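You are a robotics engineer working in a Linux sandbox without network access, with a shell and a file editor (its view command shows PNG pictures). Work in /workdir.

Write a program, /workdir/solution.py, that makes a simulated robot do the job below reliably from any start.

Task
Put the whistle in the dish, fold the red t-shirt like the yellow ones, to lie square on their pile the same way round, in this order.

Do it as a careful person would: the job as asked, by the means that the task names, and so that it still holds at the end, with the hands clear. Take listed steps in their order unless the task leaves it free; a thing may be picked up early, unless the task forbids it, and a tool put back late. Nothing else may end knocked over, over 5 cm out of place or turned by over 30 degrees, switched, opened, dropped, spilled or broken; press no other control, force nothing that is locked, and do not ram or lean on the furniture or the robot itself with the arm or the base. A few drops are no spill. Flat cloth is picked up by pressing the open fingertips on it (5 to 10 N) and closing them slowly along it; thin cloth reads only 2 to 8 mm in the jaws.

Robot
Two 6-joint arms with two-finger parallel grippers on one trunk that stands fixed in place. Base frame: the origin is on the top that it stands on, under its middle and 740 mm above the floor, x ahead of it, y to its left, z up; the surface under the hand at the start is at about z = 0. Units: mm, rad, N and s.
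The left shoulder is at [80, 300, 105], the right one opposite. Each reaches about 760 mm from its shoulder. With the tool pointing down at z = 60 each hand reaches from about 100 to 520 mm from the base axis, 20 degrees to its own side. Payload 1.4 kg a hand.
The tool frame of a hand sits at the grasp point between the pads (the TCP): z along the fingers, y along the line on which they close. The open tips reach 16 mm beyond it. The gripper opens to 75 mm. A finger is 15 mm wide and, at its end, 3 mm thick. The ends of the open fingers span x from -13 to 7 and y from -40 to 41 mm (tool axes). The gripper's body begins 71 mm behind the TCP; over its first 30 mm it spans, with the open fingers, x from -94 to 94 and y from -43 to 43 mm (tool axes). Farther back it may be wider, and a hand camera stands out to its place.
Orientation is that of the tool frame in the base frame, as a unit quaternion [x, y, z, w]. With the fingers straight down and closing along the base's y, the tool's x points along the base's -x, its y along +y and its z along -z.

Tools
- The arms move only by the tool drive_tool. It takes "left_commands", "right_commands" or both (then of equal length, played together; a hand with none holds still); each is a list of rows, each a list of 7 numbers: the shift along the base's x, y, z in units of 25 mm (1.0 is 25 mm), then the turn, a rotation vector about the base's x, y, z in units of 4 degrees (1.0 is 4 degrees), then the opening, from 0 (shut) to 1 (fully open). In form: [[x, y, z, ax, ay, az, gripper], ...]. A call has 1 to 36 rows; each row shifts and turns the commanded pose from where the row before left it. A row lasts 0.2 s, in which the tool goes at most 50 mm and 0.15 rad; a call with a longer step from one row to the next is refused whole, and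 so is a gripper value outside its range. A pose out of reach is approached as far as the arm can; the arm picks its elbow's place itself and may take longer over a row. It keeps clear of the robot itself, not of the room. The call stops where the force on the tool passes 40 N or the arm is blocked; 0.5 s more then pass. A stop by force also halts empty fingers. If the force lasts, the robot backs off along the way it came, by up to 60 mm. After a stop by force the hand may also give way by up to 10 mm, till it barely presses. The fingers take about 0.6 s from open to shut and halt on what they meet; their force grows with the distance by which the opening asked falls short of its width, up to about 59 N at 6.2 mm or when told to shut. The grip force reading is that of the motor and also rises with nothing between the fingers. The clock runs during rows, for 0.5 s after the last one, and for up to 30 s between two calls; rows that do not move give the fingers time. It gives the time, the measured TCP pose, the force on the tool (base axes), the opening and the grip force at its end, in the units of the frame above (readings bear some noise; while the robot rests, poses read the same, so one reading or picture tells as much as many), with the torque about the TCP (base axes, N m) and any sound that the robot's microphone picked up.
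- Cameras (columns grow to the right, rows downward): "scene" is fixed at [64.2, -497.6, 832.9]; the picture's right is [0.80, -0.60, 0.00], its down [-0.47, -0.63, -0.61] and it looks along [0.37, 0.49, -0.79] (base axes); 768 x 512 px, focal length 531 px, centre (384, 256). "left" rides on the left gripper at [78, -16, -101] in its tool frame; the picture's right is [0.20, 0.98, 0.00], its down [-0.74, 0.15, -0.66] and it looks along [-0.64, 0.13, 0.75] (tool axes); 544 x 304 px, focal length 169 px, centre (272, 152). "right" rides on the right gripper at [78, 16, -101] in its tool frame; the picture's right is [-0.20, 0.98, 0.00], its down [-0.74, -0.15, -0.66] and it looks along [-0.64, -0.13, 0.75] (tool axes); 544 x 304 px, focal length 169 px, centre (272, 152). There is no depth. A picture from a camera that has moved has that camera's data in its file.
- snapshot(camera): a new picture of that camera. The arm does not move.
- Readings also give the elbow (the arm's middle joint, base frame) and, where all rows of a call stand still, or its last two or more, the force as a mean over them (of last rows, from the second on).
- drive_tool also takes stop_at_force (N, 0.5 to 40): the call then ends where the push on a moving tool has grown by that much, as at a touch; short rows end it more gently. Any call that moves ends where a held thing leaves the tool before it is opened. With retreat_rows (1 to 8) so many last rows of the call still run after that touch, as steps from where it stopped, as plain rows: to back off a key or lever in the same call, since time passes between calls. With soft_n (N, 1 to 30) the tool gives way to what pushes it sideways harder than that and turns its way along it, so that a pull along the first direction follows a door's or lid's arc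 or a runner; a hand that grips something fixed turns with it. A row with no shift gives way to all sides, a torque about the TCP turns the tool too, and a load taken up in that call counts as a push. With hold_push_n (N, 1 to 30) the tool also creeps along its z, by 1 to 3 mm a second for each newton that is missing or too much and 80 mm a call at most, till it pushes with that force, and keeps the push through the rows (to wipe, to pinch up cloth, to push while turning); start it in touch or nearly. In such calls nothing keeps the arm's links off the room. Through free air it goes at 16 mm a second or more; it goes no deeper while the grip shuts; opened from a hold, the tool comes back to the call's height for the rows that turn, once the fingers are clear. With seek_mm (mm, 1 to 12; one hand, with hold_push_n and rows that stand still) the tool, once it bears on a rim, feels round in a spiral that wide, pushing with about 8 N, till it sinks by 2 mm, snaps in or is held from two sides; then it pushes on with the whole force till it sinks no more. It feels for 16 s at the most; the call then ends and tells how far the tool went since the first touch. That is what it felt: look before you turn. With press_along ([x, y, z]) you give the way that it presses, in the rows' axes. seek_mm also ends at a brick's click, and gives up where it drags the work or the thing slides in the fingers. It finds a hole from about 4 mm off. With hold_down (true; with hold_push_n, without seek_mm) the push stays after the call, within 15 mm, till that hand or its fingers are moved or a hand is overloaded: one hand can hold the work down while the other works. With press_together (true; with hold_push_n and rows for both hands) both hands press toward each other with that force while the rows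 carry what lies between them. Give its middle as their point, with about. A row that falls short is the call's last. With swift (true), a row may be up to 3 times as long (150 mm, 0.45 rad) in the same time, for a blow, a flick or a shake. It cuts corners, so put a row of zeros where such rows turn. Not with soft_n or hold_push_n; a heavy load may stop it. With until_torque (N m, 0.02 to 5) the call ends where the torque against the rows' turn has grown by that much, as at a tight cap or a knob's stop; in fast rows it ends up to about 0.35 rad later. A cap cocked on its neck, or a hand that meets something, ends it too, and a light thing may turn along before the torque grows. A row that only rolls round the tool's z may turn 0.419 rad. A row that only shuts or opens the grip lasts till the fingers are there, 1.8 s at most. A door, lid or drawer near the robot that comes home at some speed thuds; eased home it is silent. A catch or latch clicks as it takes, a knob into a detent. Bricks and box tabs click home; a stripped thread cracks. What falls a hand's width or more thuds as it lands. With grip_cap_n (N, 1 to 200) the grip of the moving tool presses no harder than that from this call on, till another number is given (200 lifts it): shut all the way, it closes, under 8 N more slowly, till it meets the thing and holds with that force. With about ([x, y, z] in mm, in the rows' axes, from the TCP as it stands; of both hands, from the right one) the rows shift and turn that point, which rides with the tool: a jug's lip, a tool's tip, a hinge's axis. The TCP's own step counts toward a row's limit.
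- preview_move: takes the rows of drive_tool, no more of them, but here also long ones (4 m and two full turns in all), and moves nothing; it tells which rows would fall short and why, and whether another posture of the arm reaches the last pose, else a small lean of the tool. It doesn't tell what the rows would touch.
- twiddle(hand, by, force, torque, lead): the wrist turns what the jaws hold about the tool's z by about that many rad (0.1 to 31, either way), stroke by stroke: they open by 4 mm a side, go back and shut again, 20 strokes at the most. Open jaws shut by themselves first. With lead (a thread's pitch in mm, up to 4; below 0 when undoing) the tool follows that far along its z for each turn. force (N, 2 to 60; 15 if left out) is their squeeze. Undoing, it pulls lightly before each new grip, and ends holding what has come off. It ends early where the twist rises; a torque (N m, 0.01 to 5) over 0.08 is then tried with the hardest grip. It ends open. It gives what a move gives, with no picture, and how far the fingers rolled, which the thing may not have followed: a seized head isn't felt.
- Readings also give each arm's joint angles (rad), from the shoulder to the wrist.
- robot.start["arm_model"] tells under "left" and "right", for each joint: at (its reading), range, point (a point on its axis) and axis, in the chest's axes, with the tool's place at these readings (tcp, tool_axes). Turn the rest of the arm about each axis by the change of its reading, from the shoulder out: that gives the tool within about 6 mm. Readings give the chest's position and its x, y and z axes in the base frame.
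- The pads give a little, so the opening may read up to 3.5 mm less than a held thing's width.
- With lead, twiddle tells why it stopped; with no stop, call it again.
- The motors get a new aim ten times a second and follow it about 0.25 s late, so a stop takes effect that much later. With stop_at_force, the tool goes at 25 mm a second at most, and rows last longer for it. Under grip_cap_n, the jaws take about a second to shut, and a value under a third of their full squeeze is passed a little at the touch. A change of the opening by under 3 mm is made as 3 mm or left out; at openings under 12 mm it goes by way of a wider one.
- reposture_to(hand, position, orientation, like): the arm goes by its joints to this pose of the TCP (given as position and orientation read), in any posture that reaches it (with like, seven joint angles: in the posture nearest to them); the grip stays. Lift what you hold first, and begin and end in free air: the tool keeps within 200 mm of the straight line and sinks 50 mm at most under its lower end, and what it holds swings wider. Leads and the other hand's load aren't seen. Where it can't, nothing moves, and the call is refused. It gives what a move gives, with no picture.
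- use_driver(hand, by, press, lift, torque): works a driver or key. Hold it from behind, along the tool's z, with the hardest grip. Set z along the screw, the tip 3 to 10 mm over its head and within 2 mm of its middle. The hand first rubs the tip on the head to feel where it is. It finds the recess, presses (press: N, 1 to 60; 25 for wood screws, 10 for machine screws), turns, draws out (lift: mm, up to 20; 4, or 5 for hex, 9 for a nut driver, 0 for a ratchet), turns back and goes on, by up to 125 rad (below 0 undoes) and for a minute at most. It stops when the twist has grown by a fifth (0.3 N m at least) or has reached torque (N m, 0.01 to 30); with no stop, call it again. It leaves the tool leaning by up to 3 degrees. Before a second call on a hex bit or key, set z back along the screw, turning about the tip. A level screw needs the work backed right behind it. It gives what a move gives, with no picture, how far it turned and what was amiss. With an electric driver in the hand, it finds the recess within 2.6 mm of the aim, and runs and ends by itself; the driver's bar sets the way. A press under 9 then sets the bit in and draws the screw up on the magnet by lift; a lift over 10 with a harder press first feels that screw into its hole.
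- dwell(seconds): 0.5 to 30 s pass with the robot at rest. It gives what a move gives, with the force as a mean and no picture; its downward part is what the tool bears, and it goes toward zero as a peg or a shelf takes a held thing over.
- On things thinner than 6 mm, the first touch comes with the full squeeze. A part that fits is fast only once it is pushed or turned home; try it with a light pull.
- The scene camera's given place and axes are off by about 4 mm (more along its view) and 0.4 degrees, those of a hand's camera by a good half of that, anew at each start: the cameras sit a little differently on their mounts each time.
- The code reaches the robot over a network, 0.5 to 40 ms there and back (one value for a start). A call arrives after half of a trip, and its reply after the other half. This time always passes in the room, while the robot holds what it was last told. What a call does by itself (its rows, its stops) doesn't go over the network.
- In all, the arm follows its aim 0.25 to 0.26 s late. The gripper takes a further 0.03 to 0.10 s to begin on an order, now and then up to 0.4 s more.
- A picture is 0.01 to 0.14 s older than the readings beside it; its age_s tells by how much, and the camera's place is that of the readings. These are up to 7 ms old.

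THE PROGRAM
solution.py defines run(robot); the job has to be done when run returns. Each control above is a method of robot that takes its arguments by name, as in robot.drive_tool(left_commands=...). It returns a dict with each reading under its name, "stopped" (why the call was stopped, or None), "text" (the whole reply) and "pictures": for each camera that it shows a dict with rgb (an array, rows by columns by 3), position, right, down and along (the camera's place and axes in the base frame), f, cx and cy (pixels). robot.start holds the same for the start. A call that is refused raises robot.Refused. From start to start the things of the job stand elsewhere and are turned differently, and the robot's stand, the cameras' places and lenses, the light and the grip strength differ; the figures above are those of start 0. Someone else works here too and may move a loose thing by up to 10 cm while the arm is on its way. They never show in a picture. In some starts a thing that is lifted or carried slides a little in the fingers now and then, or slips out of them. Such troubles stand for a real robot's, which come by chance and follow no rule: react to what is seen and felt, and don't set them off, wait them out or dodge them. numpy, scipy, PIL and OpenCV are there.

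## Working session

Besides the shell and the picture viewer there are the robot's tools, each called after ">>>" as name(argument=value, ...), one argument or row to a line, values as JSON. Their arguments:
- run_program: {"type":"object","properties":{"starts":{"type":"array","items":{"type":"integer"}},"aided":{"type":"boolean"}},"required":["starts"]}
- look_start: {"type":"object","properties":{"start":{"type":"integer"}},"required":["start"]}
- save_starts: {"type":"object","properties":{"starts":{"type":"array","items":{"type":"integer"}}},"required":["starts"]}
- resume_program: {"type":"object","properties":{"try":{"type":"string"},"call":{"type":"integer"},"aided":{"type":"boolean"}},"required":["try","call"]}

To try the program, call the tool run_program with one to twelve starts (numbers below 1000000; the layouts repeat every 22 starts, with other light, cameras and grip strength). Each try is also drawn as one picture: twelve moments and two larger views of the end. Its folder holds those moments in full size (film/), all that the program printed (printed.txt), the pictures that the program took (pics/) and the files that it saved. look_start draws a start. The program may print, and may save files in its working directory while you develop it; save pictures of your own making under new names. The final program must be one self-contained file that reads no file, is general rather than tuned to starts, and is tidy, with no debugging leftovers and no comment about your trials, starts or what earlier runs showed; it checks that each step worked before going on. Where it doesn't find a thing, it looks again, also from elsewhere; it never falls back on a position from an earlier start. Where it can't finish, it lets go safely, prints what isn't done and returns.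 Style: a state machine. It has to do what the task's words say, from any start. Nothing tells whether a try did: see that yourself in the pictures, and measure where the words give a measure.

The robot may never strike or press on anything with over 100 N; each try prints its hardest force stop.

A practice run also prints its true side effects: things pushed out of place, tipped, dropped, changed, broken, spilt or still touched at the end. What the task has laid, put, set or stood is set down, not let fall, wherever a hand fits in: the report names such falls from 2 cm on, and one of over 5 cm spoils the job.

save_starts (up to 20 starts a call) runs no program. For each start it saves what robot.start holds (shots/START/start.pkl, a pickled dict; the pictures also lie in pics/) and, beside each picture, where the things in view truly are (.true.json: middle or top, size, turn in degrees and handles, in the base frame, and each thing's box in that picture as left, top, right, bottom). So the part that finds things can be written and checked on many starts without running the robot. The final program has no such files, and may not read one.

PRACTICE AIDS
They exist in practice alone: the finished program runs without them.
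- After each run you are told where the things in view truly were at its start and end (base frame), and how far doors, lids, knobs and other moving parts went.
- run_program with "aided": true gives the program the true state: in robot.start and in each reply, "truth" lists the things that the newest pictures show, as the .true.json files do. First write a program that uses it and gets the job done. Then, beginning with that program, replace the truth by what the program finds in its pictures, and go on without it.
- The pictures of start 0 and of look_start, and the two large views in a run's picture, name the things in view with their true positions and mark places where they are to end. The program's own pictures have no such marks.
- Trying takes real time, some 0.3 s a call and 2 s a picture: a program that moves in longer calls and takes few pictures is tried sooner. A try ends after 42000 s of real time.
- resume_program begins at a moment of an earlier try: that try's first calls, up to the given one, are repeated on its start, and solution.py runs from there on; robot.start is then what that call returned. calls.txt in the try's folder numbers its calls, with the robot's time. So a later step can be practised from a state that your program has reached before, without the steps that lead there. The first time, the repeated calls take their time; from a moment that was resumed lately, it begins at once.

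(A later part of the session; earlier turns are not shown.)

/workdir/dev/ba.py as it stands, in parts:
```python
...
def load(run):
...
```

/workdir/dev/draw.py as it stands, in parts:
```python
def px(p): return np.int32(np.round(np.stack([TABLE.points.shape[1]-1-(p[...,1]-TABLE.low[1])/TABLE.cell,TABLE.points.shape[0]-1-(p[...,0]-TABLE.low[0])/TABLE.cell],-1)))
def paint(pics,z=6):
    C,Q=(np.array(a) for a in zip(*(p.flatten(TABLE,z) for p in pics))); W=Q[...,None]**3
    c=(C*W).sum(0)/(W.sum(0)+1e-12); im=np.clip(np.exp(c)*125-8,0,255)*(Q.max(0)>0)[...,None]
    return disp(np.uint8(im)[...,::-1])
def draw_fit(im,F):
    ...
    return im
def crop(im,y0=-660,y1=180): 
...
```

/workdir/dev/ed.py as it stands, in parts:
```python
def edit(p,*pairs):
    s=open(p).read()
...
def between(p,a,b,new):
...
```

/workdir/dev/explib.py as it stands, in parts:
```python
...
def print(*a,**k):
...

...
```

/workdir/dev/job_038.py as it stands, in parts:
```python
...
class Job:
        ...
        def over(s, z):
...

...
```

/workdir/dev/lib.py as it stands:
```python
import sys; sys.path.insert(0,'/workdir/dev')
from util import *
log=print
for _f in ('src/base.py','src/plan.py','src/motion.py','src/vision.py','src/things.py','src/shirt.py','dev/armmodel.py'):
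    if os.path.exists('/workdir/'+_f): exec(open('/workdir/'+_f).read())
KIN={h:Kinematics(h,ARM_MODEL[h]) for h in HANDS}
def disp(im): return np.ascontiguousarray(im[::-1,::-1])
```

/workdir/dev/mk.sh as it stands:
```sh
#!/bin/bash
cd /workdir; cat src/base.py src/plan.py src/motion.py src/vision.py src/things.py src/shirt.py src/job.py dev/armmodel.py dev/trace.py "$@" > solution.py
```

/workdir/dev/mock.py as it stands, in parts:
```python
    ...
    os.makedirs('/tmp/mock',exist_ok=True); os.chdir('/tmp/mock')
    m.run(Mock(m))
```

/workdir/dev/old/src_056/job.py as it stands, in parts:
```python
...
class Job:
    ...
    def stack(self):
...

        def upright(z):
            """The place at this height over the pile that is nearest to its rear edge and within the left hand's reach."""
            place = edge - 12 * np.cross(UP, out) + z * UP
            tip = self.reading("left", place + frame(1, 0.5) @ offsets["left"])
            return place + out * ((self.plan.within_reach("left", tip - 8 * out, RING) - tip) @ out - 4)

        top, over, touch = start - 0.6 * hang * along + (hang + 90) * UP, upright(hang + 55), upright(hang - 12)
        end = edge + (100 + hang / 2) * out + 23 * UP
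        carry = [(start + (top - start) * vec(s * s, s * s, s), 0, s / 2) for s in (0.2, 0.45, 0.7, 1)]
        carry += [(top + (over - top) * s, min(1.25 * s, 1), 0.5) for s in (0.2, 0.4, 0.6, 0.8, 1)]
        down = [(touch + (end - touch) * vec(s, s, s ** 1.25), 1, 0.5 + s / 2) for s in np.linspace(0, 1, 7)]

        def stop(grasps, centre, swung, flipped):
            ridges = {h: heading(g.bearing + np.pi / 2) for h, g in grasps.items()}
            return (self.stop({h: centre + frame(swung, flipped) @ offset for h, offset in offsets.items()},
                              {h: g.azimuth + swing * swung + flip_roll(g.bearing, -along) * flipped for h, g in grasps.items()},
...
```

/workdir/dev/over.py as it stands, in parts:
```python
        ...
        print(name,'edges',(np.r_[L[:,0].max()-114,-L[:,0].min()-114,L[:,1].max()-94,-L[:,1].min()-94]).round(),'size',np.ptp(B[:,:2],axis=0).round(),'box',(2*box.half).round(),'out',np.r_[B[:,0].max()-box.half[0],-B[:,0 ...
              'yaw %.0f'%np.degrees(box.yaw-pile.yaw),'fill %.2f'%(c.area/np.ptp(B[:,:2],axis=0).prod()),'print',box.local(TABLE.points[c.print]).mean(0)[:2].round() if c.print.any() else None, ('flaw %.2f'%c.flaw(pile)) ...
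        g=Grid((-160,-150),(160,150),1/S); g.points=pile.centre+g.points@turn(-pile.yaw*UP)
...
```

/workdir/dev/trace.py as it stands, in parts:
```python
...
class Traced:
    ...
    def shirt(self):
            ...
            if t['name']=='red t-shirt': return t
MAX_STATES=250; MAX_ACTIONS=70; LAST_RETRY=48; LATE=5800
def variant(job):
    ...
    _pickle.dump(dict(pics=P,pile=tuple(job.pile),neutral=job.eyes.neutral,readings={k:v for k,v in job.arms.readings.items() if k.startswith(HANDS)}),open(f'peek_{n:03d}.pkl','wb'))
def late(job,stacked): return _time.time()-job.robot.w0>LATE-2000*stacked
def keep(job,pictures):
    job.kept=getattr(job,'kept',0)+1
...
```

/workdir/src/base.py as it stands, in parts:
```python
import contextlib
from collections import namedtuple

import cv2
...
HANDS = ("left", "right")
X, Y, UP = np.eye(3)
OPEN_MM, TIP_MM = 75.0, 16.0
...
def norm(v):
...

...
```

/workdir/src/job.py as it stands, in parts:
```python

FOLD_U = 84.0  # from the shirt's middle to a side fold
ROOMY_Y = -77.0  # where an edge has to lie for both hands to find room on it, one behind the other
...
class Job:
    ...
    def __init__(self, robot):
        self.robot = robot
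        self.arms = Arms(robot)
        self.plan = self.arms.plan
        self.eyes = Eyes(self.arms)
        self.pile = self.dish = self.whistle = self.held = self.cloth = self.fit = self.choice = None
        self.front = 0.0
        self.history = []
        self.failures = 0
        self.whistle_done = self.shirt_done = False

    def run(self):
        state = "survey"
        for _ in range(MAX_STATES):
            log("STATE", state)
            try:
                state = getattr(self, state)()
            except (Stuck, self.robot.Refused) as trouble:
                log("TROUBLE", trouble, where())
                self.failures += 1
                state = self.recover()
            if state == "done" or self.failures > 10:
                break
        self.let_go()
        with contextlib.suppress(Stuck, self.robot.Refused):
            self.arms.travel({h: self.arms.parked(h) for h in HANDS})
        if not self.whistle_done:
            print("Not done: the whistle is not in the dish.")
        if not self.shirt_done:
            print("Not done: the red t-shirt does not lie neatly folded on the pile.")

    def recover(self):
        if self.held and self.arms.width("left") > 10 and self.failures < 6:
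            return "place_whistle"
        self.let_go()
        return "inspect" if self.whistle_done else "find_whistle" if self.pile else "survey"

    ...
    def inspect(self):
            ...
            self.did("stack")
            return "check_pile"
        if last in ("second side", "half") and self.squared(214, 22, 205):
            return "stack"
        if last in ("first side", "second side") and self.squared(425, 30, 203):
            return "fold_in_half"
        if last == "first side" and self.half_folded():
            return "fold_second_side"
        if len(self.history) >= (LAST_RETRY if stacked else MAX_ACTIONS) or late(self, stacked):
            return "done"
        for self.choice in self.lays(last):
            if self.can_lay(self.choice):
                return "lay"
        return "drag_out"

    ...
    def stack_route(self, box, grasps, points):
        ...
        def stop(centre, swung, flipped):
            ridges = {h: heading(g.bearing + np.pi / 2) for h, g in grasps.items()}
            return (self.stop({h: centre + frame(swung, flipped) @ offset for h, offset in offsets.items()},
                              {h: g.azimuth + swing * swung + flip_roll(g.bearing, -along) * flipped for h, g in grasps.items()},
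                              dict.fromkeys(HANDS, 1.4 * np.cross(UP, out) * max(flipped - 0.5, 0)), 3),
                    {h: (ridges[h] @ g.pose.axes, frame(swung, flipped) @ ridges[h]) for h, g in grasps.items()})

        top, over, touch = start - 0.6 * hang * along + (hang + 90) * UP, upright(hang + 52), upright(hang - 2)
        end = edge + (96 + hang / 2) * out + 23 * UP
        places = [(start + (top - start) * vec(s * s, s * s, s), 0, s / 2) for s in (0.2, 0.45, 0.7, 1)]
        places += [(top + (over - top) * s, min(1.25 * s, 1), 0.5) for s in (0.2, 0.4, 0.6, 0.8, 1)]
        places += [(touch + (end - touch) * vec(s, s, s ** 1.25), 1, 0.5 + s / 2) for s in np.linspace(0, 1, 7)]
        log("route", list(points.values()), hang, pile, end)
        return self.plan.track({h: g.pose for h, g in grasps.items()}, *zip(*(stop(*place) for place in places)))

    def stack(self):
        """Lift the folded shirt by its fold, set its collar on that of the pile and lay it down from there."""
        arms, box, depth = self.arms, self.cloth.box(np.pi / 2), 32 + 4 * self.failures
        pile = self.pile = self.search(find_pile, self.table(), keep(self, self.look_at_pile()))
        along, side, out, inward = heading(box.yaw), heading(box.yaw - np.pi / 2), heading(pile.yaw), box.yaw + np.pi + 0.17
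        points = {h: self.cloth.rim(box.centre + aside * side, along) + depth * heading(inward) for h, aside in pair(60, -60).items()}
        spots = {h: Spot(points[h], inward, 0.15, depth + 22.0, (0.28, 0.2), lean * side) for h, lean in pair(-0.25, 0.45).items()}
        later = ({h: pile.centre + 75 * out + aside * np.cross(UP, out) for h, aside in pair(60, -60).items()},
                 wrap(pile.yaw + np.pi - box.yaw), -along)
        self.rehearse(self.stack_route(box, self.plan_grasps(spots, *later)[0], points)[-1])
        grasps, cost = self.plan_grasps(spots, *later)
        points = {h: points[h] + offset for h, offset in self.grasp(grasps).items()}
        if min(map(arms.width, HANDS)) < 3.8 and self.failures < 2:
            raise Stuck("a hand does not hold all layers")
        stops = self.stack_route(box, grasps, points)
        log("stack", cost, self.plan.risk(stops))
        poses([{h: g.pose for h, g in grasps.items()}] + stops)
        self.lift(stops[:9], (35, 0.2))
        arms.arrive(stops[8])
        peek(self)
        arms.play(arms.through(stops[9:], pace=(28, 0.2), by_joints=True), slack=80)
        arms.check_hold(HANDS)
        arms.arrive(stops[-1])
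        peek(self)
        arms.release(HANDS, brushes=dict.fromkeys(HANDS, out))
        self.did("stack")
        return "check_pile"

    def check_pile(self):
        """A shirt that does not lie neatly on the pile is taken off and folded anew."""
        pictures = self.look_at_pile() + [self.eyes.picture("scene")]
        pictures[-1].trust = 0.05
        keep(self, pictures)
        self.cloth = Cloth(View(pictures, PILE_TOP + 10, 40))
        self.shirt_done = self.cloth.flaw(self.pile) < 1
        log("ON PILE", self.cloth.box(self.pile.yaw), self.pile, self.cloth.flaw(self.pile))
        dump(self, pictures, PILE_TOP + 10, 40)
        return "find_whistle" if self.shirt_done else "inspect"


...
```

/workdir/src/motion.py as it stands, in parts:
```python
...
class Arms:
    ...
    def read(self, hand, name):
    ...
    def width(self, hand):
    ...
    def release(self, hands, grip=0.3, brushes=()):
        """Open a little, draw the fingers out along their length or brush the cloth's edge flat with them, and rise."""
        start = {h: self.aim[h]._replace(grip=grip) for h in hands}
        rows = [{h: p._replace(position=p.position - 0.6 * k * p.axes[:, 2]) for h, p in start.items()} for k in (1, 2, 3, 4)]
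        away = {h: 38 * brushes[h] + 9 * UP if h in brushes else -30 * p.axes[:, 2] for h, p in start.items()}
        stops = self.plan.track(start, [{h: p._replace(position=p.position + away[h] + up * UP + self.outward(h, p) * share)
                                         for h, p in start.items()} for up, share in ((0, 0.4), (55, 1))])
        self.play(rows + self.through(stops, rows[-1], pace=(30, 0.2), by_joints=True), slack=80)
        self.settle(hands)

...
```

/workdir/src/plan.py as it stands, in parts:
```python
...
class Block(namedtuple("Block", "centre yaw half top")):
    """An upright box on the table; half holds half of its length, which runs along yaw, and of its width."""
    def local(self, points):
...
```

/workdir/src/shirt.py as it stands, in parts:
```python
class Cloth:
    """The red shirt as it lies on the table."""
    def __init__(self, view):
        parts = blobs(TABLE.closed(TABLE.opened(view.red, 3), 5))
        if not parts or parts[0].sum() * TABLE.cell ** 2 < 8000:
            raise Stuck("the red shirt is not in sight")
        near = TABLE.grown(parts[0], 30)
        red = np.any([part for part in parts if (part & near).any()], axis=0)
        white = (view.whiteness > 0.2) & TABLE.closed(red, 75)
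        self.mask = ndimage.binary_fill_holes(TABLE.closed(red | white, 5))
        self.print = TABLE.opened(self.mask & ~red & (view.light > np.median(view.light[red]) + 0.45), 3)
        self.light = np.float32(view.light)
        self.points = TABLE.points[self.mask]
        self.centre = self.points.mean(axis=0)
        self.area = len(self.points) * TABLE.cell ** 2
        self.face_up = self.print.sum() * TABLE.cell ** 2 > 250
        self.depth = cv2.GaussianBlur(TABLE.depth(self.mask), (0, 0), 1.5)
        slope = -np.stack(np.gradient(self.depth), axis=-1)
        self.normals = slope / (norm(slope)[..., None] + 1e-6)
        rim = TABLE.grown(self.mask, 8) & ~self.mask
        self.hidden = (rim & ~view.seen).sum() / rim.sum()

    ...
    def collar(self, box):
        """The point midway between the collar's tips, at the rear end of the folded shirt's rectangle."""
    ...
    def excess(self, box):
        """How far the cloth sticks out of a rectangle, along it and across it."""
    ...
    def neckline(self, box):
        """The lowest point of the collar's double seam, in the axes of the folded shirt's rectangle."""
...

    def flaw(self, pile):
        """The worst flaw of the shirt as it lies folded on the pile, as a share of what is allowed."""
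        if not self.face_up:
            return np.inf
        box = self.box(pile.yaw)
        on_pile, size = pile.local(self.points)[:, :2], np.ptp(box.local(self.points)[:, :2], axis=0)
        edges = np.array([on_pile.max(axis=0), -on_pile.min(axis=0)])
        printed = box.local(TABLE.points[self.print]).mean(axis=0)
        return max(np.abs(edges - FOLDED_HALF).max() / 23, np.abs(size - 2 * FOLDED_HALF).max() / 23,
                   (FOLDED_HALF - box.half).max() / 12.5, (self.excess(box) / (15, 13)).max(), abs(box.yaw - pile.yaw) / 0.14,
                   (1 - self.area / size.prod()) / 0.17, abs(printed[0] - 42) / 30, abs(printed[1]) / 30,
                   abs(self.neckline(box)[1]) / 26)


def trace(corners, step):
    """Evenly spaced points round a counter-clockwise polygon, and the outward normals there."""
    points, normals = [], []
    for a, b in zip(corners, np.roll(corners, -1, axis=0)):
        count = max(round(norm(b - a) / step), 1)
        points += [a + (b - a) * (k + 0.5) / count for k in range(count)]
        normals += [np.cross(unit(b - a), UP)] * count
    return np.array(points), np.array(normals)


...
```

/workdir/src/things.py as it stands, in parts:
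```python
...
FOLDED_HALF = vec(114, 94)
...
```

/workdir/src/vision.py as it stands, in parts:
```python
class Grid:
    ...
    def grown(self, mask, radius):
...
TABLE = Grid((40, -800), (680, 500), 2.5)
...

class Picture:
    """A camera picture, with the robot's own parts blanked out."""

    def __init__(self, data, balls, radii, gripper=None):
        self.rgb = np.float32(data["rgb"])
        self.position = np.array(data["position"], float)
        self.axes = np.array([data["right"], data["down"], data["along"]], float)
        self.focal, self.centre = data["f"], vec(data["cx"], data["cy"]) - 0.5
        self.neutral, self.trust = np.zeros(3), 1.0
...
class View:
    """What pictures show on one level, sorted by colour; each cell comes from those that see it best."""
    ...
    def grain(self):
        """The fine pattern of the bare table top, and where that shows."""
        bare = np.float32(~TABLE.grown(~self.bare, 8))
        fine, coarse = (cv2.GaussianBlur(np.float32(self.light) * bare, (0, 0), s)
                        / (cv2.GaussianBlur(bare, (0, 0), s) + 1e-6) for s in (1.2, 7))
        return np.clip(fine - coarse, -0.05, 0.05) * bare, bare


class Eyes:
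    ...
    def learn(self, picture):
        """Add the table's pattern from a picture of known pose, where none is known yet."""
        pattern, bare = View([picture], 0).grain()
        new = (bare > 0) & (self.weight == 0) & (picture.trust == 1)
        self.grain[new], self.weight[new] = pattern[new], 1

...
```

View /workdir/dev/m1.png

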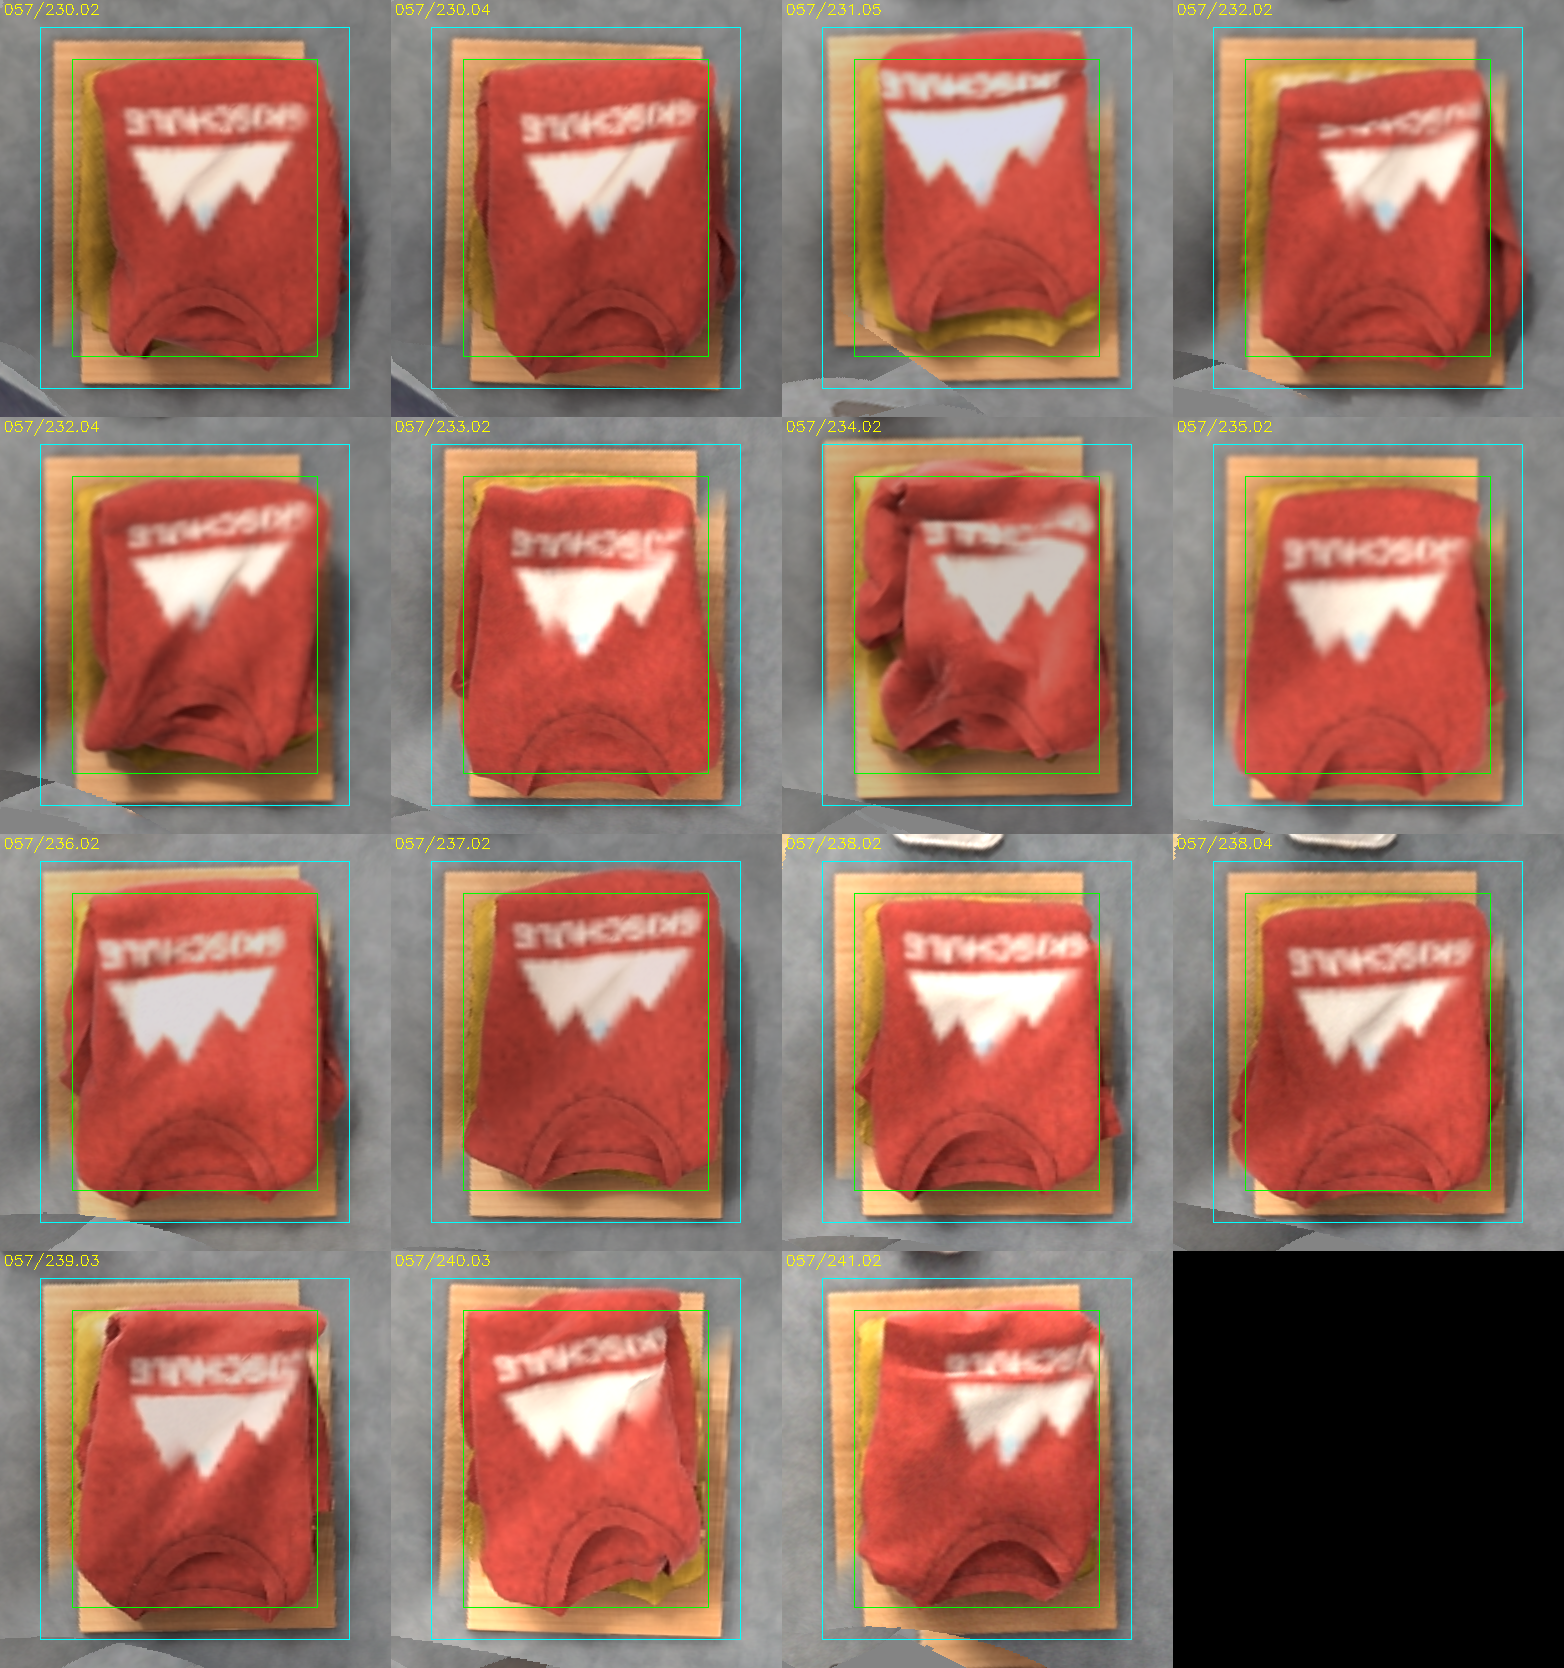

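View /workdir/dev/m0.png

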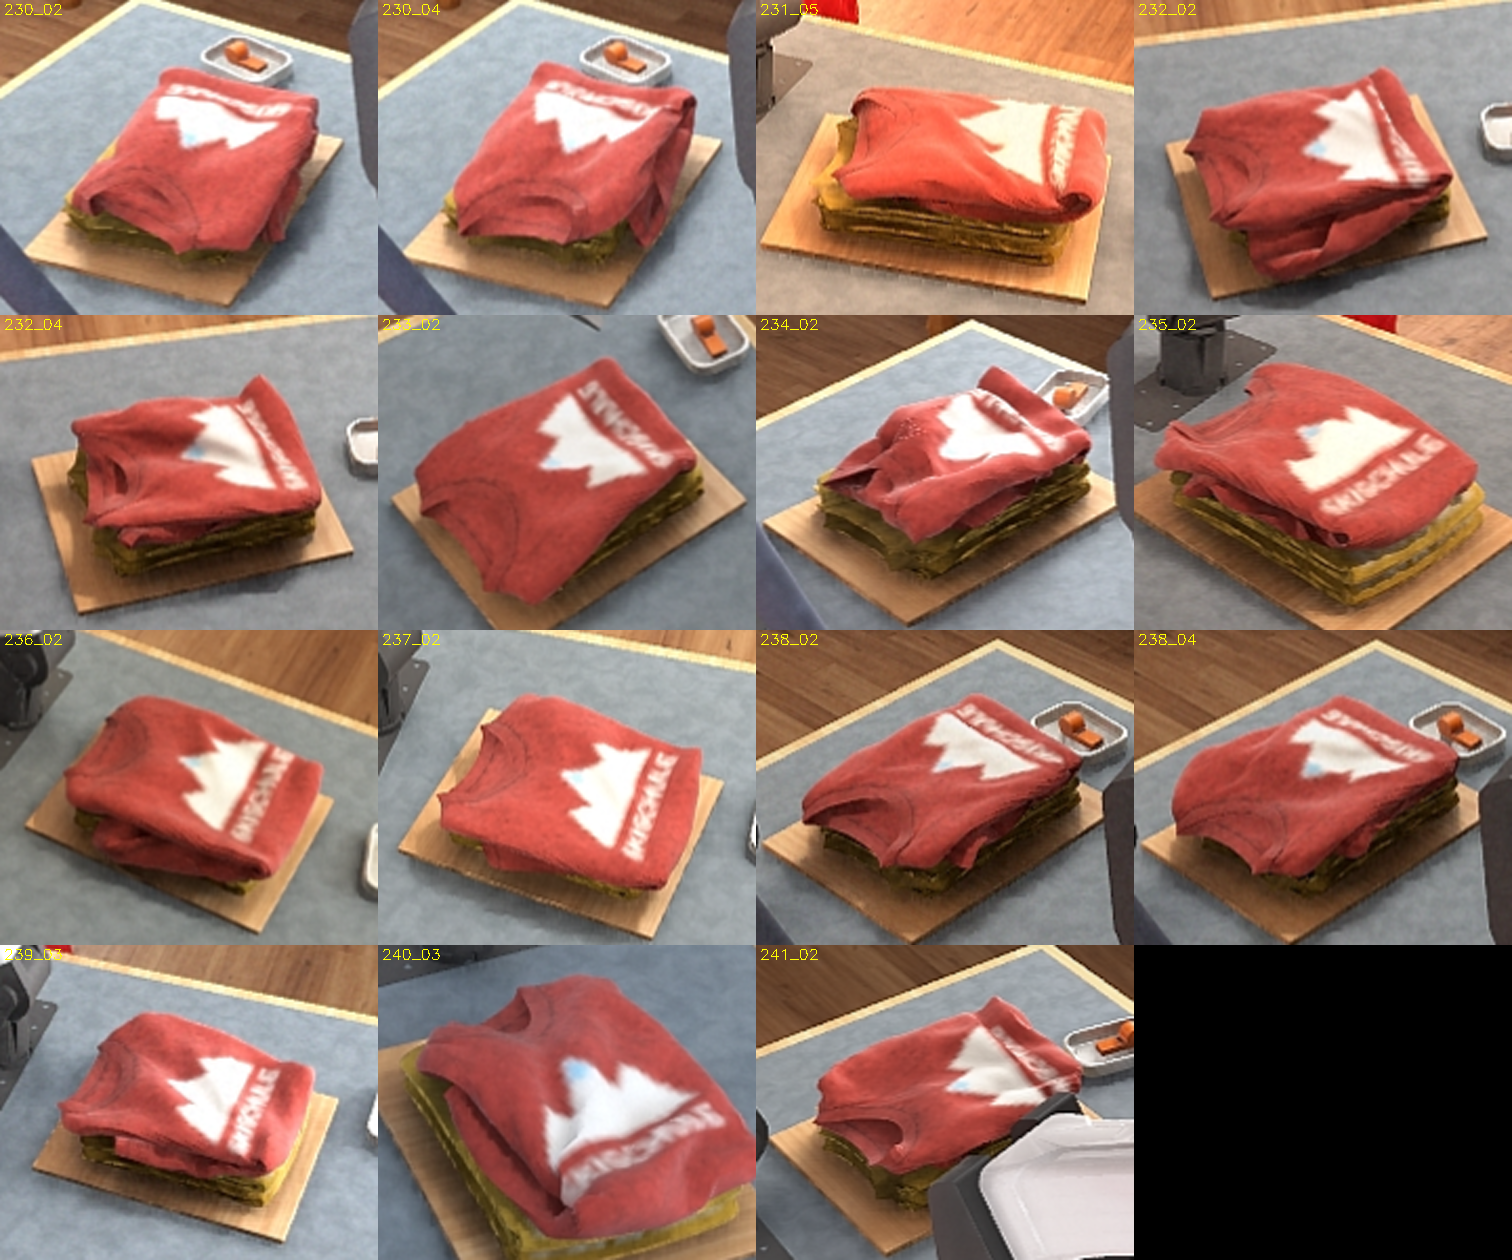

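```bash
cd /workdir; cat > dev/smooth.py <<'E'
exec(open('/workdir/dev/lib.py').read()); exec(open('/workdir/dev/draw.py').read())
def pic(v):
    p=Picture.__new__(Picture); p.__dict__.update(v); p.rgb=np.float32(p.rgb); return p
for d in [d for r in sys.argv[1].split(',') for d in sorted(glob.glob(f'/workdir/runs/{r}_start*'))]:
    for f in sorted(glob.glob(d+'/over_*.pkl')):
        D=pickle.load(open(f,'rb'))
        if D['history'][-1]!='stack': continue
        P=[pic(v) for v in D['pics']]; pile=Block(*D['pile']); out=[]
        for p in P[:2]:
            V=View([p],70)
            try: c=Cloth(V)
            except Stuck: continue
            box=c.box(pile.yaw); L=box.local(TABLE.points)
            m=np.float32((c.depth>20)&~TABLE.grown(~V.red&(c.depth>12),10)&(norm(L+box.half[0]*X)>72))
            a,b=(cv2.GaussianBlur(c.light*m,(0,0),s)/(cv2.GaussianBlur(m,(0,0),s)+1e-6) for s in (1.6,8))
            v=(a-b)[m>0]; out.append('%.3f %.3f sd %.3f'%(v.std(),np.percentile(np.abs(v),97),a[m>0].std()))
        c=Cloth(View(P,60,40)); box=c.box(pile.yaw); s=[t for t in D['truth'] or [] if t['name']=='red t-shirt']
        pr=box.local(TABLE.points[c.print])
        print(d[-3:],f[-6:-4],*out,'area %.0f'%c.area,'print %.0f'%(c.print.sum()*6.25),np.ptp(pr[:,:2],axis=0).round() if len(pr) else None,'neck',(c.neckline(box)+box.half[0]*X).round()[:2],s and (s[0]['top_z'],s[0]['centre'][2],s[0]['lies_open']),sep=' | ')
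E
PYTHONDONTWRITEBYTECODE=1 python3 dev/smooth.py 057
```

```text
230 | 02 | 0.019 0.049 sd 0.056 | 0.028 0.063 sd 0.045 | area 39756 | print 6988 | [ 90. 133.] | neck | [32. 22.] | (93.0, 64.0, 0.28)
230 | 04 | 0.019 0.042 sd 0.079 | 0.030 0.078 sd 0.054 | area 41338 | print 6825 | [ 94. 131.] | neck | [42.  5.] | (93.0, 64.0, 0.29)
231 | 05 | 0.027 0.059 sd 0.064 | 0.024 0.044 sd 0.030 | area 33419 | print 7944 | [107. 136.] | neck | [38.  5.] | (90.0, 68.0, 0.23)
232 | 02 | 0.040 0.063 sd 0.054 | 0.090 0.248 sd 0.138 | area 37906 | print 4838 | [ 90. 118.] | neck | [40.  8.] | (96.0, 64.0, 0.27)
232 | 04 | 0.021 0.050 sd 0.057 | 0.101 0.295 sd 0.156 | area 35794 | print 6088 | [ 92. 129.] | neck | [32.  5.] | (99.0, 67.0, 0.25)
233 | 02 | 0.020 0.039 sd 0.034 | 0.029 0.056 sd 0.053 | area 42150 | print 6475 | [ 94. 121.] | neck | [42.  2.] | (88.0, 65.0, 0.29)
234 | 02 | 0.120 0.349 sd 0.186 | 0.088 0.254 sd 0.201 | area 37019 | print 6281 | [ 92. 120.] | neck | [28. 20.] | (105.0, 69.0, 0.25)
235 | 02 | 0.018 0.045 sd 0.098 | 0.014 0.030 sd 0.031 | area 40006 | print 6231 | [ 94. 130.] | neck | [38. -8.] | (89.0, 66.0, 0.29)
236 | 02 | 0.038 0.082 sd 0.117 | 0.039 0.094 sd 0.079 | area 46038 | print 7600 | [ 99. 143.] | neck | [42.  8.] | (89.0, 63.0, 0.31)
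237 | 02 | 0.023 0.046 sd 0.134 | 0.031 0.075 sd 0.053 | area 41500 | print 7075 | [105. 139.] | neck | [45. -5.] | (89.0, 64.0, 0.29)
238 | 02 | 0.029 0.065 sd 0.143 | 0.031 0.064 sd 0.041 | area 37519 | print 7231 | [ 95. 138.] | neck | [38.  8.] | (89.0, 65.0, 0.27)
238 | 04 | 0.029 0.070 sd 0.152 | 0.047 0.093 sd 0.084 | area 40012 | print 6738 | [100. 135.] | neck | [ 38. -10.] | (92.0, 64.0, 0.29)
239 | 03 | 0.057 0.112 sd 0.103 | 0.076 0.141 sd 0.110 | area 40844 | print 7106 | [ 98. 123.] | neck | [ 40. -12.] | (89.0, 66.0, 0.28)
240 | 03 | 0.028 0.066 sd 0.069 | 0.038 0.082 sd 0.059 | area 38219 | print 5981 | [ 88. 124.] | neck | [ 42. -20.] | (95.0, 67.0, 0.27)
241 | 02 | 0.065 0.143 sd 0.106 | 0.049 0.114 sd 0.082 | area 36438 | print 4894 | [ 85. 106.] | neck | [ 38. -25.] | (97.0, 67.0, 0.26)
```

```bash
cd /workdir; cat dev/stk.py | head -40; for s in 231 232 233 234 235 236 237 238 239 240 241; do echo == $s; awk '/^route/{r=$0} /^stack /{print r; f=1} f&&/snap.*scene/{print "   ",$0} f&&/^\[.* w[0-9]/{l=$0} f&&/^PEEK/{print "   ",l} /^ON PILE/{f=0}' runs/057_start$s/log.txt | sed "s/\.0//g; s/'own_corners': //; s/snap [0-9]* scene//; s/ F\[[^]]*\]//g" | cut -c1-170; done
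```

```text
"""stk.py RUN[,RUN]: jaw widths in the stack and the outcome"""
import sys,glob,re
for d in [d for r in sys.argv[1].split(',') for d in sorted(glob.glob(f'/workdir/runs/{r}_start*'))]:
    txt=open(d+'/log.txt').read(); parts=txt.split('STATE stack')
    for i,part in enumerate(parts[1:]):
        body=part.split('STATE')[0]
        if '\nstack ' not in body: continue
        pre,post=body.split('\nstack ')
        rows=[l for l in pre.split('\n') if re.match(r'\[\d+\] w',l)][-2:]+[l for l in post.split('\n') if re.match(r'\[\d+\] w',l)][:2]
        f=lambda l:' '.join(f'{h}z{z} F{F} w{w}' for h,z,F,w in re.findall(r'\| (.) \[.*?, .*?, (.*?)\] F\[.*?, .*?, (.*?)\] w([\d.]+)',l))
        w=lambda l:'/'.join(re.findall(r'\] w([\d.]+) g',l))
        print(d[-12:],i,f(rows[0]),'|',f(rows[1]),'|',w(rows[-1]),re.findall(r'squared (<.*?>)',parts[i])[-1:],re.findall(r'ON PILE (<.*?>) <.*?> ?(\S*)',part)[:1])
== 231
route [[321,-6.50,0],[202,-6.52,0]] 182 <301,217 9d 221x194> [374,226,73]
    [426] w6087 t649.6 | l [182, 246, 293] w7 g35 | r [206, 115, 289] w7.3 g34 
    [427]  {own_corners:[[232,178,113],[234,218,114],[240,141,183],[197,240,206]] neck:[208,210,90] lies_open:09 top_z:307}
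    [432] w6202 t655.2 | l [370, 293, 85] w6.4 g32 | r [386, 160, 87] w7.3 g33 
    [433]  {own_corners:[[246,160,62],[239,218,55],[306,144,64],[311,258,75]] neck:[218,200,54] lies_open:0.20 top_z:104}
    [441]  {own_corners:[[255,159,59],[244,217,55],[314,143,64],[317,258,77]] neck:[227,197,52] lies_open:0.23 top_z:90}
== 232
route [[342,-9.90,0],[221,-2.16,0]] 180 <288,228 6d 225x193> [360,235,73]
    [181] w2724 t265.7 | l [180, 249, 284] w5.3 g54 | r [192, 127, 303] w4 g54 
    [182]  {own_corners:[[208,114,83],[248,262,132],[211,143,149],[186,231,204]] neck:[184,211,79] lies_open:0.11 top_z:298}
    [187] w2892 t271.6 | l [346, 282, 88] w5.3 g54 | r [375, 165, 88] w4 g54 
    [188]  {own_corners:[[203,102,33],[235,269,61],[253,153,57],[277,243,83]] neck:[173,205,49] lies_open:0.25 top_z:95}
    [196]  {own_corners:[[204,100,33],[235,269,61],[252,152,56],[276,241,83]] neck:[173,202,49] lies_open:0.27 top_z:96}
route [[330,-8.17,0],[207,-1.31,0]] 180 <288,228 5d 225x194> [360,235,73]
    [385] w5589 t568.4 | l [187, 253, 293] w5.9 g43 | r [190, 139, 302] w6.9 g29 
    [386]  {own_corners:[[224,160,90],[240,267,132],[202,158,172],[204,254,204]] neck:[196,237,92] lies_open:0.10 top_z:314}
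    [391] w5738 t574.5 | l [354, 284, 87] w5.9 g43 | r [372, 161, 86] w6.9 g29 
    [392]  {own_corners:[[210,134,51],[234,254,54],[274,163,70],[277,253,92]] neck:[194,218,55] lies_open:0.21 top_z:100}
    [400]  {own_corners:[[209,133,51],[234,254,54],[276,159,68],[280,247,92]] neck:[192,213,51] lies_open:0.25 top_z:99}
== 233
route [[336,-22,0],[216,-123,0]] 197 <319,193 5d 226x189> [399,202,73]
    [244] w3335 t330.1 | l [177, 231, 306] w5.7 g46 | r [196, 105, 312] w6.2 g27 
    [245]  {own_corners:[[220,140,107],[230,266,135],[190,153,131],[182,201,184]] neck:[187,167,77] lies_open:0.10 top_z:305}
    [250] w3499 t336.3 | l [386, 264, 87] w5.4 g45 | r [393, 139, 87] w4.9 g56 
    [251]  {own_corners:[[229,138,61],[244,268,62],[240,169,65],[274,213,84]] neck:[191,174,45] lies_open:0.27 top_z:90}
    [259]  {own_corners:[[228,138,61],[243,267,61],[238,168,63],[272,212,84]] neck:[191,173,43] lies_open:0.29 top_z:88}
== 234
route [[329,-41,0],[212,-174,0]] 199 <308,230 -5d 219x196> [390,225,73]
    [322] w4746 t463.9 | l [196, 267, 318] w4.8 g60 | r [197, 149, 309] w5.7 g37 
    [323]  {own_corners:[[224,170,108],[253,292,166],[210,163,153],[198,253,206]] neck:[195,232,78] lies_open:0.10 top_z:321}
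    [328] w4890 t469.2 | l [381, 272, 89] w4.5 g60 | r [357, 150, 86] w5.4 g36 
    [329]  {own_corners:[[217,142,63],[278,279,56],[241,154,65],[258,224,86]] neck:[206,221,51] lies_open:0.22 top_z:114}
    [337]  {own_corners:[[218,141,63],[278,279,55],[243,152,65],[264,222,82]] neck:[204,219,51] lies_open:0.25 top_z:105}
== 235
route [[317,-1.40,0],[197,117,0]] 195 <285,181 -7d 224x187> [363,168,73]
    [197] w2965 t287.9 | l [185, 241, 308] w3 g51 | r [184, 111, 303] w5.9 g32 
    [198]  {own_corners:[[199,138,112],[264,268,124],[196,198,116],[199,240,182]] neck:[188,201,80] lies_open:0.11 top_z:314}
    [203] w3121 t293.5 | l [377, 229, 90] w2.6 g51 | r [365, 98, 85] w5.9 g32 
    [204]  {own_corners:[[203,135,51],[250,272,56],[212,186,59],[258,233,82]] neck:[167,207,47] lies_open:0.27 top_z:94}
    [212]  {own_corners:[[202,134,51],[249,273,56],[211,185,58],[255,232,82]] neck:[166,205,46] lies_open:0.29 top_z:89}
route [[325,-8.89,0],[205,3.56,0]] 187 <285,181 -7d 224x187> [360,168,73]
    [397]  {own_corners:[[204,-174,2],[257,-45,1],[230,-167,19],[219,-55,18]] neck:[161,-73,2] lies_open:0.16 top_z:86}
== 236
route [[340,0.90,0],[220,164,0]] 203 <296,257 -3d 223x190> [380,252,73]
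    [249] w3623 t361.3 | l [197, 293, 311] w7.1 g15 | r [204, 167, 311] w5.4 g59 
    [250]  {own_corners:[[222,155,119],[230,333,141],[235,225,122],[201,289,210]] neck:[203,262,89] lies_open:0.10 top_z:319}
    [255] w3808 t367.5 | l [382, 310, 86] w6.8 g12 | r [380, 176, 86] w5.1 g59 
    [256]  {own_corners:[[238,139,22],[240,319,59],[236,224,51],[274,278,74]] neck:[180,254,48] lies_open:0.29 top_z:91}
    [264]  {own_corners:[[239,141,19],[239,319,58],[237,222,51],[277,275,74]] neck:[183,248,50] lies_open:0.31 top_z:89}
== 237
route [[322,-17.45,0],[202,3.57,0]] 198 <300,206 -8d 224x189> [380,192,73]
    [221] w3477 t329.6 | l [191, 266, 306] w6.5 g25 | r [188, 137, 307] w7.5 g38 
    [222]  {own_corners:[[210,167,134],[233,276,124],[209,177,143],[194,271,216]] neck:[190,223,96] lies_open:0.10 top_z:323}
    [227] w3643 t335.4 | l [388, 256, 88] w6.1 g24 | r [384, 123, 84] w7.5 g38 
    [228]  {own_corners:[[232,155,56],[273,279,66],[233,184,51],[305,252,83]] neck:[196,227,51] lies_open:0.26 top_z:98}
    [236]  {own_corners:[[238,144,56],[276,278,66],[235,181,51],[310,242,83]] neck:[202,210,51] lies_open:0.29 top_z:89}
== 238
route [[328,-12.34,0],[209,0.95,0]] 176 <296,249 0d 220x185> [366,247,73]
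    [253] w3333 t359.1 | l [190, 296, 286] w6.7 g41 | r [197, 163, 291] w6.6 g26 
    [254]  {own_corners:[[216,203,86],[232,329,112],[205,185,157],[199,299,195]] neck:[189,266,85] lies_open:0.10 top_z:302}
    [259] w3500 t364.9 | l [371, 315, 86] w6.2 g39 | r [372, 180, 84] w6.6 g26 
    [260]  {own_corners:[[221,198,57],[248,330,56],[272,189,62],[289,303,68]] neck:[192,265,51] lies_open:0.24 top_z:92}
    [268]  {own_corners:[[220,194,57],[247,328,58],[273,187,61],[289,301,67]] neck:[195,258,51] lies_open:0.27 top_z:89}
route [[327,-99,0],[208,10.50,0]] 187 <296,250 0d 220x182> [372,250,73]
    [461] w6120 t662.6 | l [191, 299, 295] w6.1 g31 | r [195, 168, 307] w5.1 g55 
    [462]  {own_corners:[[224,215,108],[232,349,121],[215,233,123],[195,303,199]] neck:[193,266,89] lies_open:0.11 top_z:311}
    [467] w6237 t668.5 | l [371, 320, 90] w5.1 g54 | r [380, 183, 88] w5 g55 
    [468]  {own_corners:[[229,211,56],[239,354,59],[229,232,56],[285,304,82]] neck:[186,261,49] lies_open:0.26 top_z:94}
    [476]  {own_corners:[[228,211,56],[238,354,59],[228,232,54],[283,302,83]] neck:[186,259,50] lies_open:0.29 top_z:92}
== 239
route [[311,-10.42,0],[190,-7.90,0]] 188 <289,247 -4d 218x194> [365,240,73]
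    [247] w3139 t351.9 | l [195, 288, 305] w6.3 g32 | r [190, 154, 298] w6.7 g32 
    [248]  {own_corners:[[234,207,121],[248,332,142],[224,221,112],[206,271,194]] neck:[192,247,83] lies_open:0.10 top_z:311}
    [253] w3292 t357.4 | l [380, 296, 86] w5.2 g57 | r [365, 154, 86] w6.5 g32 
    [254]  {own_corners:[[233,205,52],[275,314,57],[227,219,51],[282,261,71]] neck:[182,253,44] lies_open:0.25 top_z:95}
    [262]  {own_corners:[[235,200,51],[275,314,57],[229,214,51],[282,258,70]] neck:[185,238,50] lies_open:0.28 top_z:89}
== 240
route [[303,-9.91,0],[187,-32,0]] 184 <311,268 0d 225x188> [385,266,73]
    [232] w3381 t344.4 | l [195, 307, 302] w4.1 g54 | r [200, 193, 284] w6.7 g32 
    [233]  {own_corners:[[256,254,117],[236,367,140],[230,223,146],[193,312,183]] neck:[190,295,78] lies_open:0.11 top_z:316}
    [238] w3526 t349.8 | l [387, 334, 85] w3.9 g54 | r [374, 217, 89] w6.6 g32 
    [239]  {own_corners:[[256,248,51],[275,350,54],[277,222,62],[286,300,81]] neck:[205,262,51] lies_open:0.24 top_z:98}
    [247]  {own_corners:[[270,238,51],[274,342,55],[293,214,62],[293,290,78]] neck:[217,245,51] lies_open:0.27 top_z:95}
== 241
route [[326,-152,0],[206,-6.29,0]] 176 <292,288 0d 222x187> [363,288,73]
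    [239] w3370 t342.6 | l [191, 326, 294] w7 g37 | r [201, 191, 284] w7.7 g30 
    [240]  {own_corners:[[225,223,115],[255,359,131],[215,275,145],[197,331,211]] neck:[179,296,88] lies_open:0.10 top_z:304}
    [245] w3531 t348.1 | l [368, 353, 91] w7 g37 | r [359, 206, 89] w7.3 g27 
    [246]  {own_corners:[[241,220,51],[284,355,59],[254,265,53],[294,334,76]] neck:[183,296,51] lies_open:0.24 top_z:106}
    [254]  {own_corners:[[247,215,51],[285,355,59],[255,263,53],[295,328,77]] neck:[190,285,51] lies_open:0.26 top_z:97}
```

```bash
cd /workdir; cat > /tmp/e.py <<'E'
from ed import *
edit('src/base.py',("import contextlib\n","import contextlib\nimport time\n"))
edit('src/motion.py',("away = {h: 38 * brushes[h] + 9 * UP if h in brushes else -30 * p.axes[:, 2] for h, p in start.items()}",
"""away = {h: (27 + grip * OPEN_MM / 2) * brushes[h] + max(2.2 * self.width(h), 9) * UP if h in brushes
                else -30 * p.axes[:, 2] for h, p in start.items()}"""))
edit('src/job.py',("FOLD_U = 84.0","MOST_SECONDS, MOST_STATES, MOST_FAILURES = 39000, 400, 10\nFIRST_DEMAND = 0.82  # the flaw that passes at the first attempt; each further one may be a little worse, up to 1\nFOLD_U = 84.0"),
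("        self.failures = 0\n        self.whistle_done =","        self.began, self.states, self.failures = time.time(), 0, 0\n        self.whistle_done ="),
("""        for _ in range(MAX_STATES):
""","""        while state != "done" and self.spent() < 1 and self.failures <= MOST_FAILURES:
            self.states += 1
"""),
("""            if state == "done" or self.failures > 10:
                break
""",""),
("    def recover(self):","""    def spent(self):
        \"\"\"The share of its time and steps that the job has used.\"\"\"
        return max((time.time() - self.began) / MOST_SECONDS, self.states / MOST_STATES)

    def recover(self):"""),
("""        if len(self.history) >= (LAST_RETRY if stacked else MAX_ACTIONS) or late(self, stacked):
            return "done"
""",""),
("(96 + hang / 2)","(100 + hang / 2)"),
("arms.release(HANDS, brushes=dict.fromkeys(HANDS, out))","arms.release(HANDS, 0.42, dict.fromkeys(HANDS, out))"),
("        self.shirt_done = self.cloth.flaw(self.pile) < 1\n","        flaw = self.cloth.flaw(self.pile)\n"),
("self.pile, self.cloth.flaw(self.pile))","self.pile, flaw)"),
("""        return "find_whistle" if self.shirt_done else "inspect"
""","""        if flaw >= min(FIRST_DEMAND + 0.04 * (self.history.count("stack") - 1), 1) and self.spent() < 0.72:
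            return "inspect"
        self.shirt_done = flaw < 1
        return "find_whistle" if self.shirt_done else "done"
"""))
edit('src/shirt.py',("        self.light = np.float32(view.light)\n","        self.red, self.light = red, np.float32(view.light)\n"))
between('src/shirt.py',"    def flaw(self, pile):","\n\ndef trace(",'''    def creases(self, box):
        """How much the shading varies over the folded shirt's plain parts, apart from its rim and collar."""
        marks = TABLE.grown(~self.red & (self.depth > 12), 10) | (norm(box.local(TABLE.points) + box.half[0] * X) < 72)
        plain = (self.depth > 20) & ~marks
        return detail(self.light, plain)[plain].std() if plain.any() else np.inf

    def flaws(self, pile):
        """The flaws of the shirt as it lies folded on the pile, each as a share of what is allowed."""
        if not self.face_up:
            return {"print": np.inf}
        box = self.box(pile.yaw)
        on_pile, size = pile.local(self.points)[:, :2], np.ptp(box.local(self.points)[:, :2], axis=0)
        return {"edges": np.abs(np.array([on_pile.max(axis=0), -on_pile.min(axis=0)]) - FOLDED_HALF).max() / 24,
                "size": max(*np.abs(size - 2 * FOLDED_HALF), *2 * (FOLDED_HALF - box.half)) / 24,
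                "outline": (self.excess(box) / (18, 15)).max(),
                "turn": abs(box.yaw - pile.yaw) / 0.14,
                "squareness": (1 - self.area / size.prod()) / 0.22,
                "creases": self.creases(box) / 0.075,
                "print": np.abs(box.local(TABLE.points[self.print]).mean(axis=0) - 42 * X).max() / 30,
                "collar": abs(self.neckline(box)[1]) / 24}
''')
edit('src/vision.py',("""        bare = np.float32(~TABLE.grown(~self.bare, 8))
        fine, coarse = (cv2.GaussianBlur(np.float32(self.light) * bare, (0, 0), s)
                        / (cv2.GaussianBlur(bare, (0, 0), s) + 1e-6) for s in (1.2, 7))
        return np.clip(fine - coarse, -0.05, 0.05) * bare, bare
""","""        bare = ~TABLE.grown(~self.bare, 8)
        return np.clip(detail(self.light, bare), -0.05, 0.05), bare
"""),("class Picture:",'''def detail(image, mask):
    """An image without its noise and its slow changes, within a mask."""
    fine, coarse = (cv2.GaussianBlur(np.float32(image * mask), (0, 0), spread)
                    / (cv2.GaussianBlur(np.float32(mask), (0, 0), spread) + 1e-6) for spread in (1.2, 7))
    return (fine - coarse) * mask


class Picture:'''),("new = (bare > 0) & (self","new = bare & (self"))
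edit('src/job.py',("flaw = self.cloth.flaw(self.pile)","flaw = max(self.cloth.flaws(self.pile).values())"),("self.pile, flaw)","self.pile, flaw, self.cloth.flaws(self.pile))"))
edit('dev/trace.py',("MAX_STATES=250; MAX_ACTIONS=70; LAST_RETRY=48; LATE=5800","MOST_SECONDS=6600; FIRST_DEMAND=0"),("def late(job,stacked): return _time.time()-job.robot.w0>LATE-2000*stacked\n",""))
edit('dev/over.py',("('flaw %.2f'%c.flaw(pile)) if hasattr(c,'flaw') else ''","*['%s %.2f'%kv for kv in sorted(c.flaws(pile).items(),key=lambda kv:-kv[1])[:2]],'cr %.3f'%c.creases(box)"))
E
PYTHONPATH=dev python3 /tmp/e.py; grep -n -A3 '"collar": abs' src/shirt.py; PYTHONDONTWRITEBYTECODE=1 python3 dev/over.py 057 | sed 's/ edges.*print [^]]*\]//'; dev/mk.sh; (time PYTHONDONTWRITEBYTECODE=1 timeout 400 python3 dev/mock.py) 2>&1 | tail -20; grep "STATE\|TROUBLE\|^lay" /tmp/mock/log.txt | head -60 | tr '\n' ';' | cut -c1-2500
```

```text
122:                "collar": abs(self.neckline(box)[1]) / 24}
123-
124-
125-def trace(corners, step):
057/230.02 edges 1.02 collar 0.94 cr 0.025
057/230.04 edges 0.83 turn 0.57 cr 0.032
057/231.05 size 1.20 edges 0.92 cr 0.024
057/232.02 creases 1.38 edges 1.08 cr 0.103
057/232.04 creases 0.94 size 0.85 cr 0.071
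057/233.02 size 0.80 squareness 0.72 cr 0.031
057/234.02 creases 1.44 outline 0.95 cr 0.108
057/235.02 squareness 0.89 edges 0.88 cr 0.027
057/236.02 size 1.15 edges 0.85 cr 0.035
057/237.02 size 0.90 edges 0.78 cr 0.026
057/238.02 outline 1.12 squareness 0.84 cr 0.038
057/238.04 squareness 0.84 outline 0.79 cr 0.039
057/239.03 outline 0.87 creases 0.86 cr 0.065
057/240.03 outline 0.86 collar 0.83 cr 0.034
057/241.02 collar 1.04 creases 0.81 cr 0.061
Not done: the red t-shirt does not lie neatly folded on the pile.

real	5m42.070s
user	6m3.520s
sys	0m3.099s
STATE survey;STATE find_whistle;STATE pick_whistle;STATE place_whistle;STATE find_whistle;STATE inspect;STATE drag_out;STATE inspect;STATE drag_out;STATE inspect;STATE lay;lay 480 {left:[128,30,14] right:[128,-450,14]} {left:[542,30,382] right:[542,-450,382]};STATE inspect;STATE lay;lay 479 {left:[128,30,14] right:[128,-449,14]} {left:[567,30,407] right:[567,-449,407]};STATE inspect;STATE lay;lay 480 {left:[128,30,14] right:[128,-450,14]} {left:[507,30,347] right:[507,-450,347]};STATE inspect;STATE lay;lay 390 {left:[164,30,14] right:[164,-360,14]} {left:[593,30,397] right:[593,-360,397]};STATE inspect;STATE lay;lay 385 {left:[167,30,14] right:[167,-355,14]} {left:[601,30,402] right:[601,-355,402]};STATE inspect;STATE lay;lay 358 {left:[115,-87,54] right:[148,-445,14]} {left:[545,-87,450] right:[545,-445,392]};STATE inspect;STATE fold_second_side;STATE inspect;STATE fold_in_half;STATE inspect;STATE stack;STATE check_pile;STATE inspect;STATE drag_out;STATE inspect;STATE drag_out;STATE inspect;STATE drag_out;STATE inspect;STATE drag_out;STATE inspect;STATE drag_out;STATE inspect;STATE drag_out;STATE inspect;STATE drag_out;STATE inspect;STATE drag_out;STATE inspect;STATE drag_out;STATE inspect;STATE drag_out;STATE inspect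;STATE drag_out;STATE inspect;STATE drag_out;STATE inspect;STATE drag_out;
```

```bash
cd /workdir; sed -i 's/MOST_SECONDS=6600/MOST_SECONDS=6800/' dev/trace.py; sed -i 's/    m.run(Mock(m))/    m.MOST_STATES=int(os.environ.get("STATES",33 if not os.environ.get("STEP") else 9)); m.run(Mock(m))/' dev/mock.py; dev/mk.sh; cp -r src dev/old/src_059; python3 -m py_compile solution.py; rm -rf __pycache__
```

```text
(no output)
```

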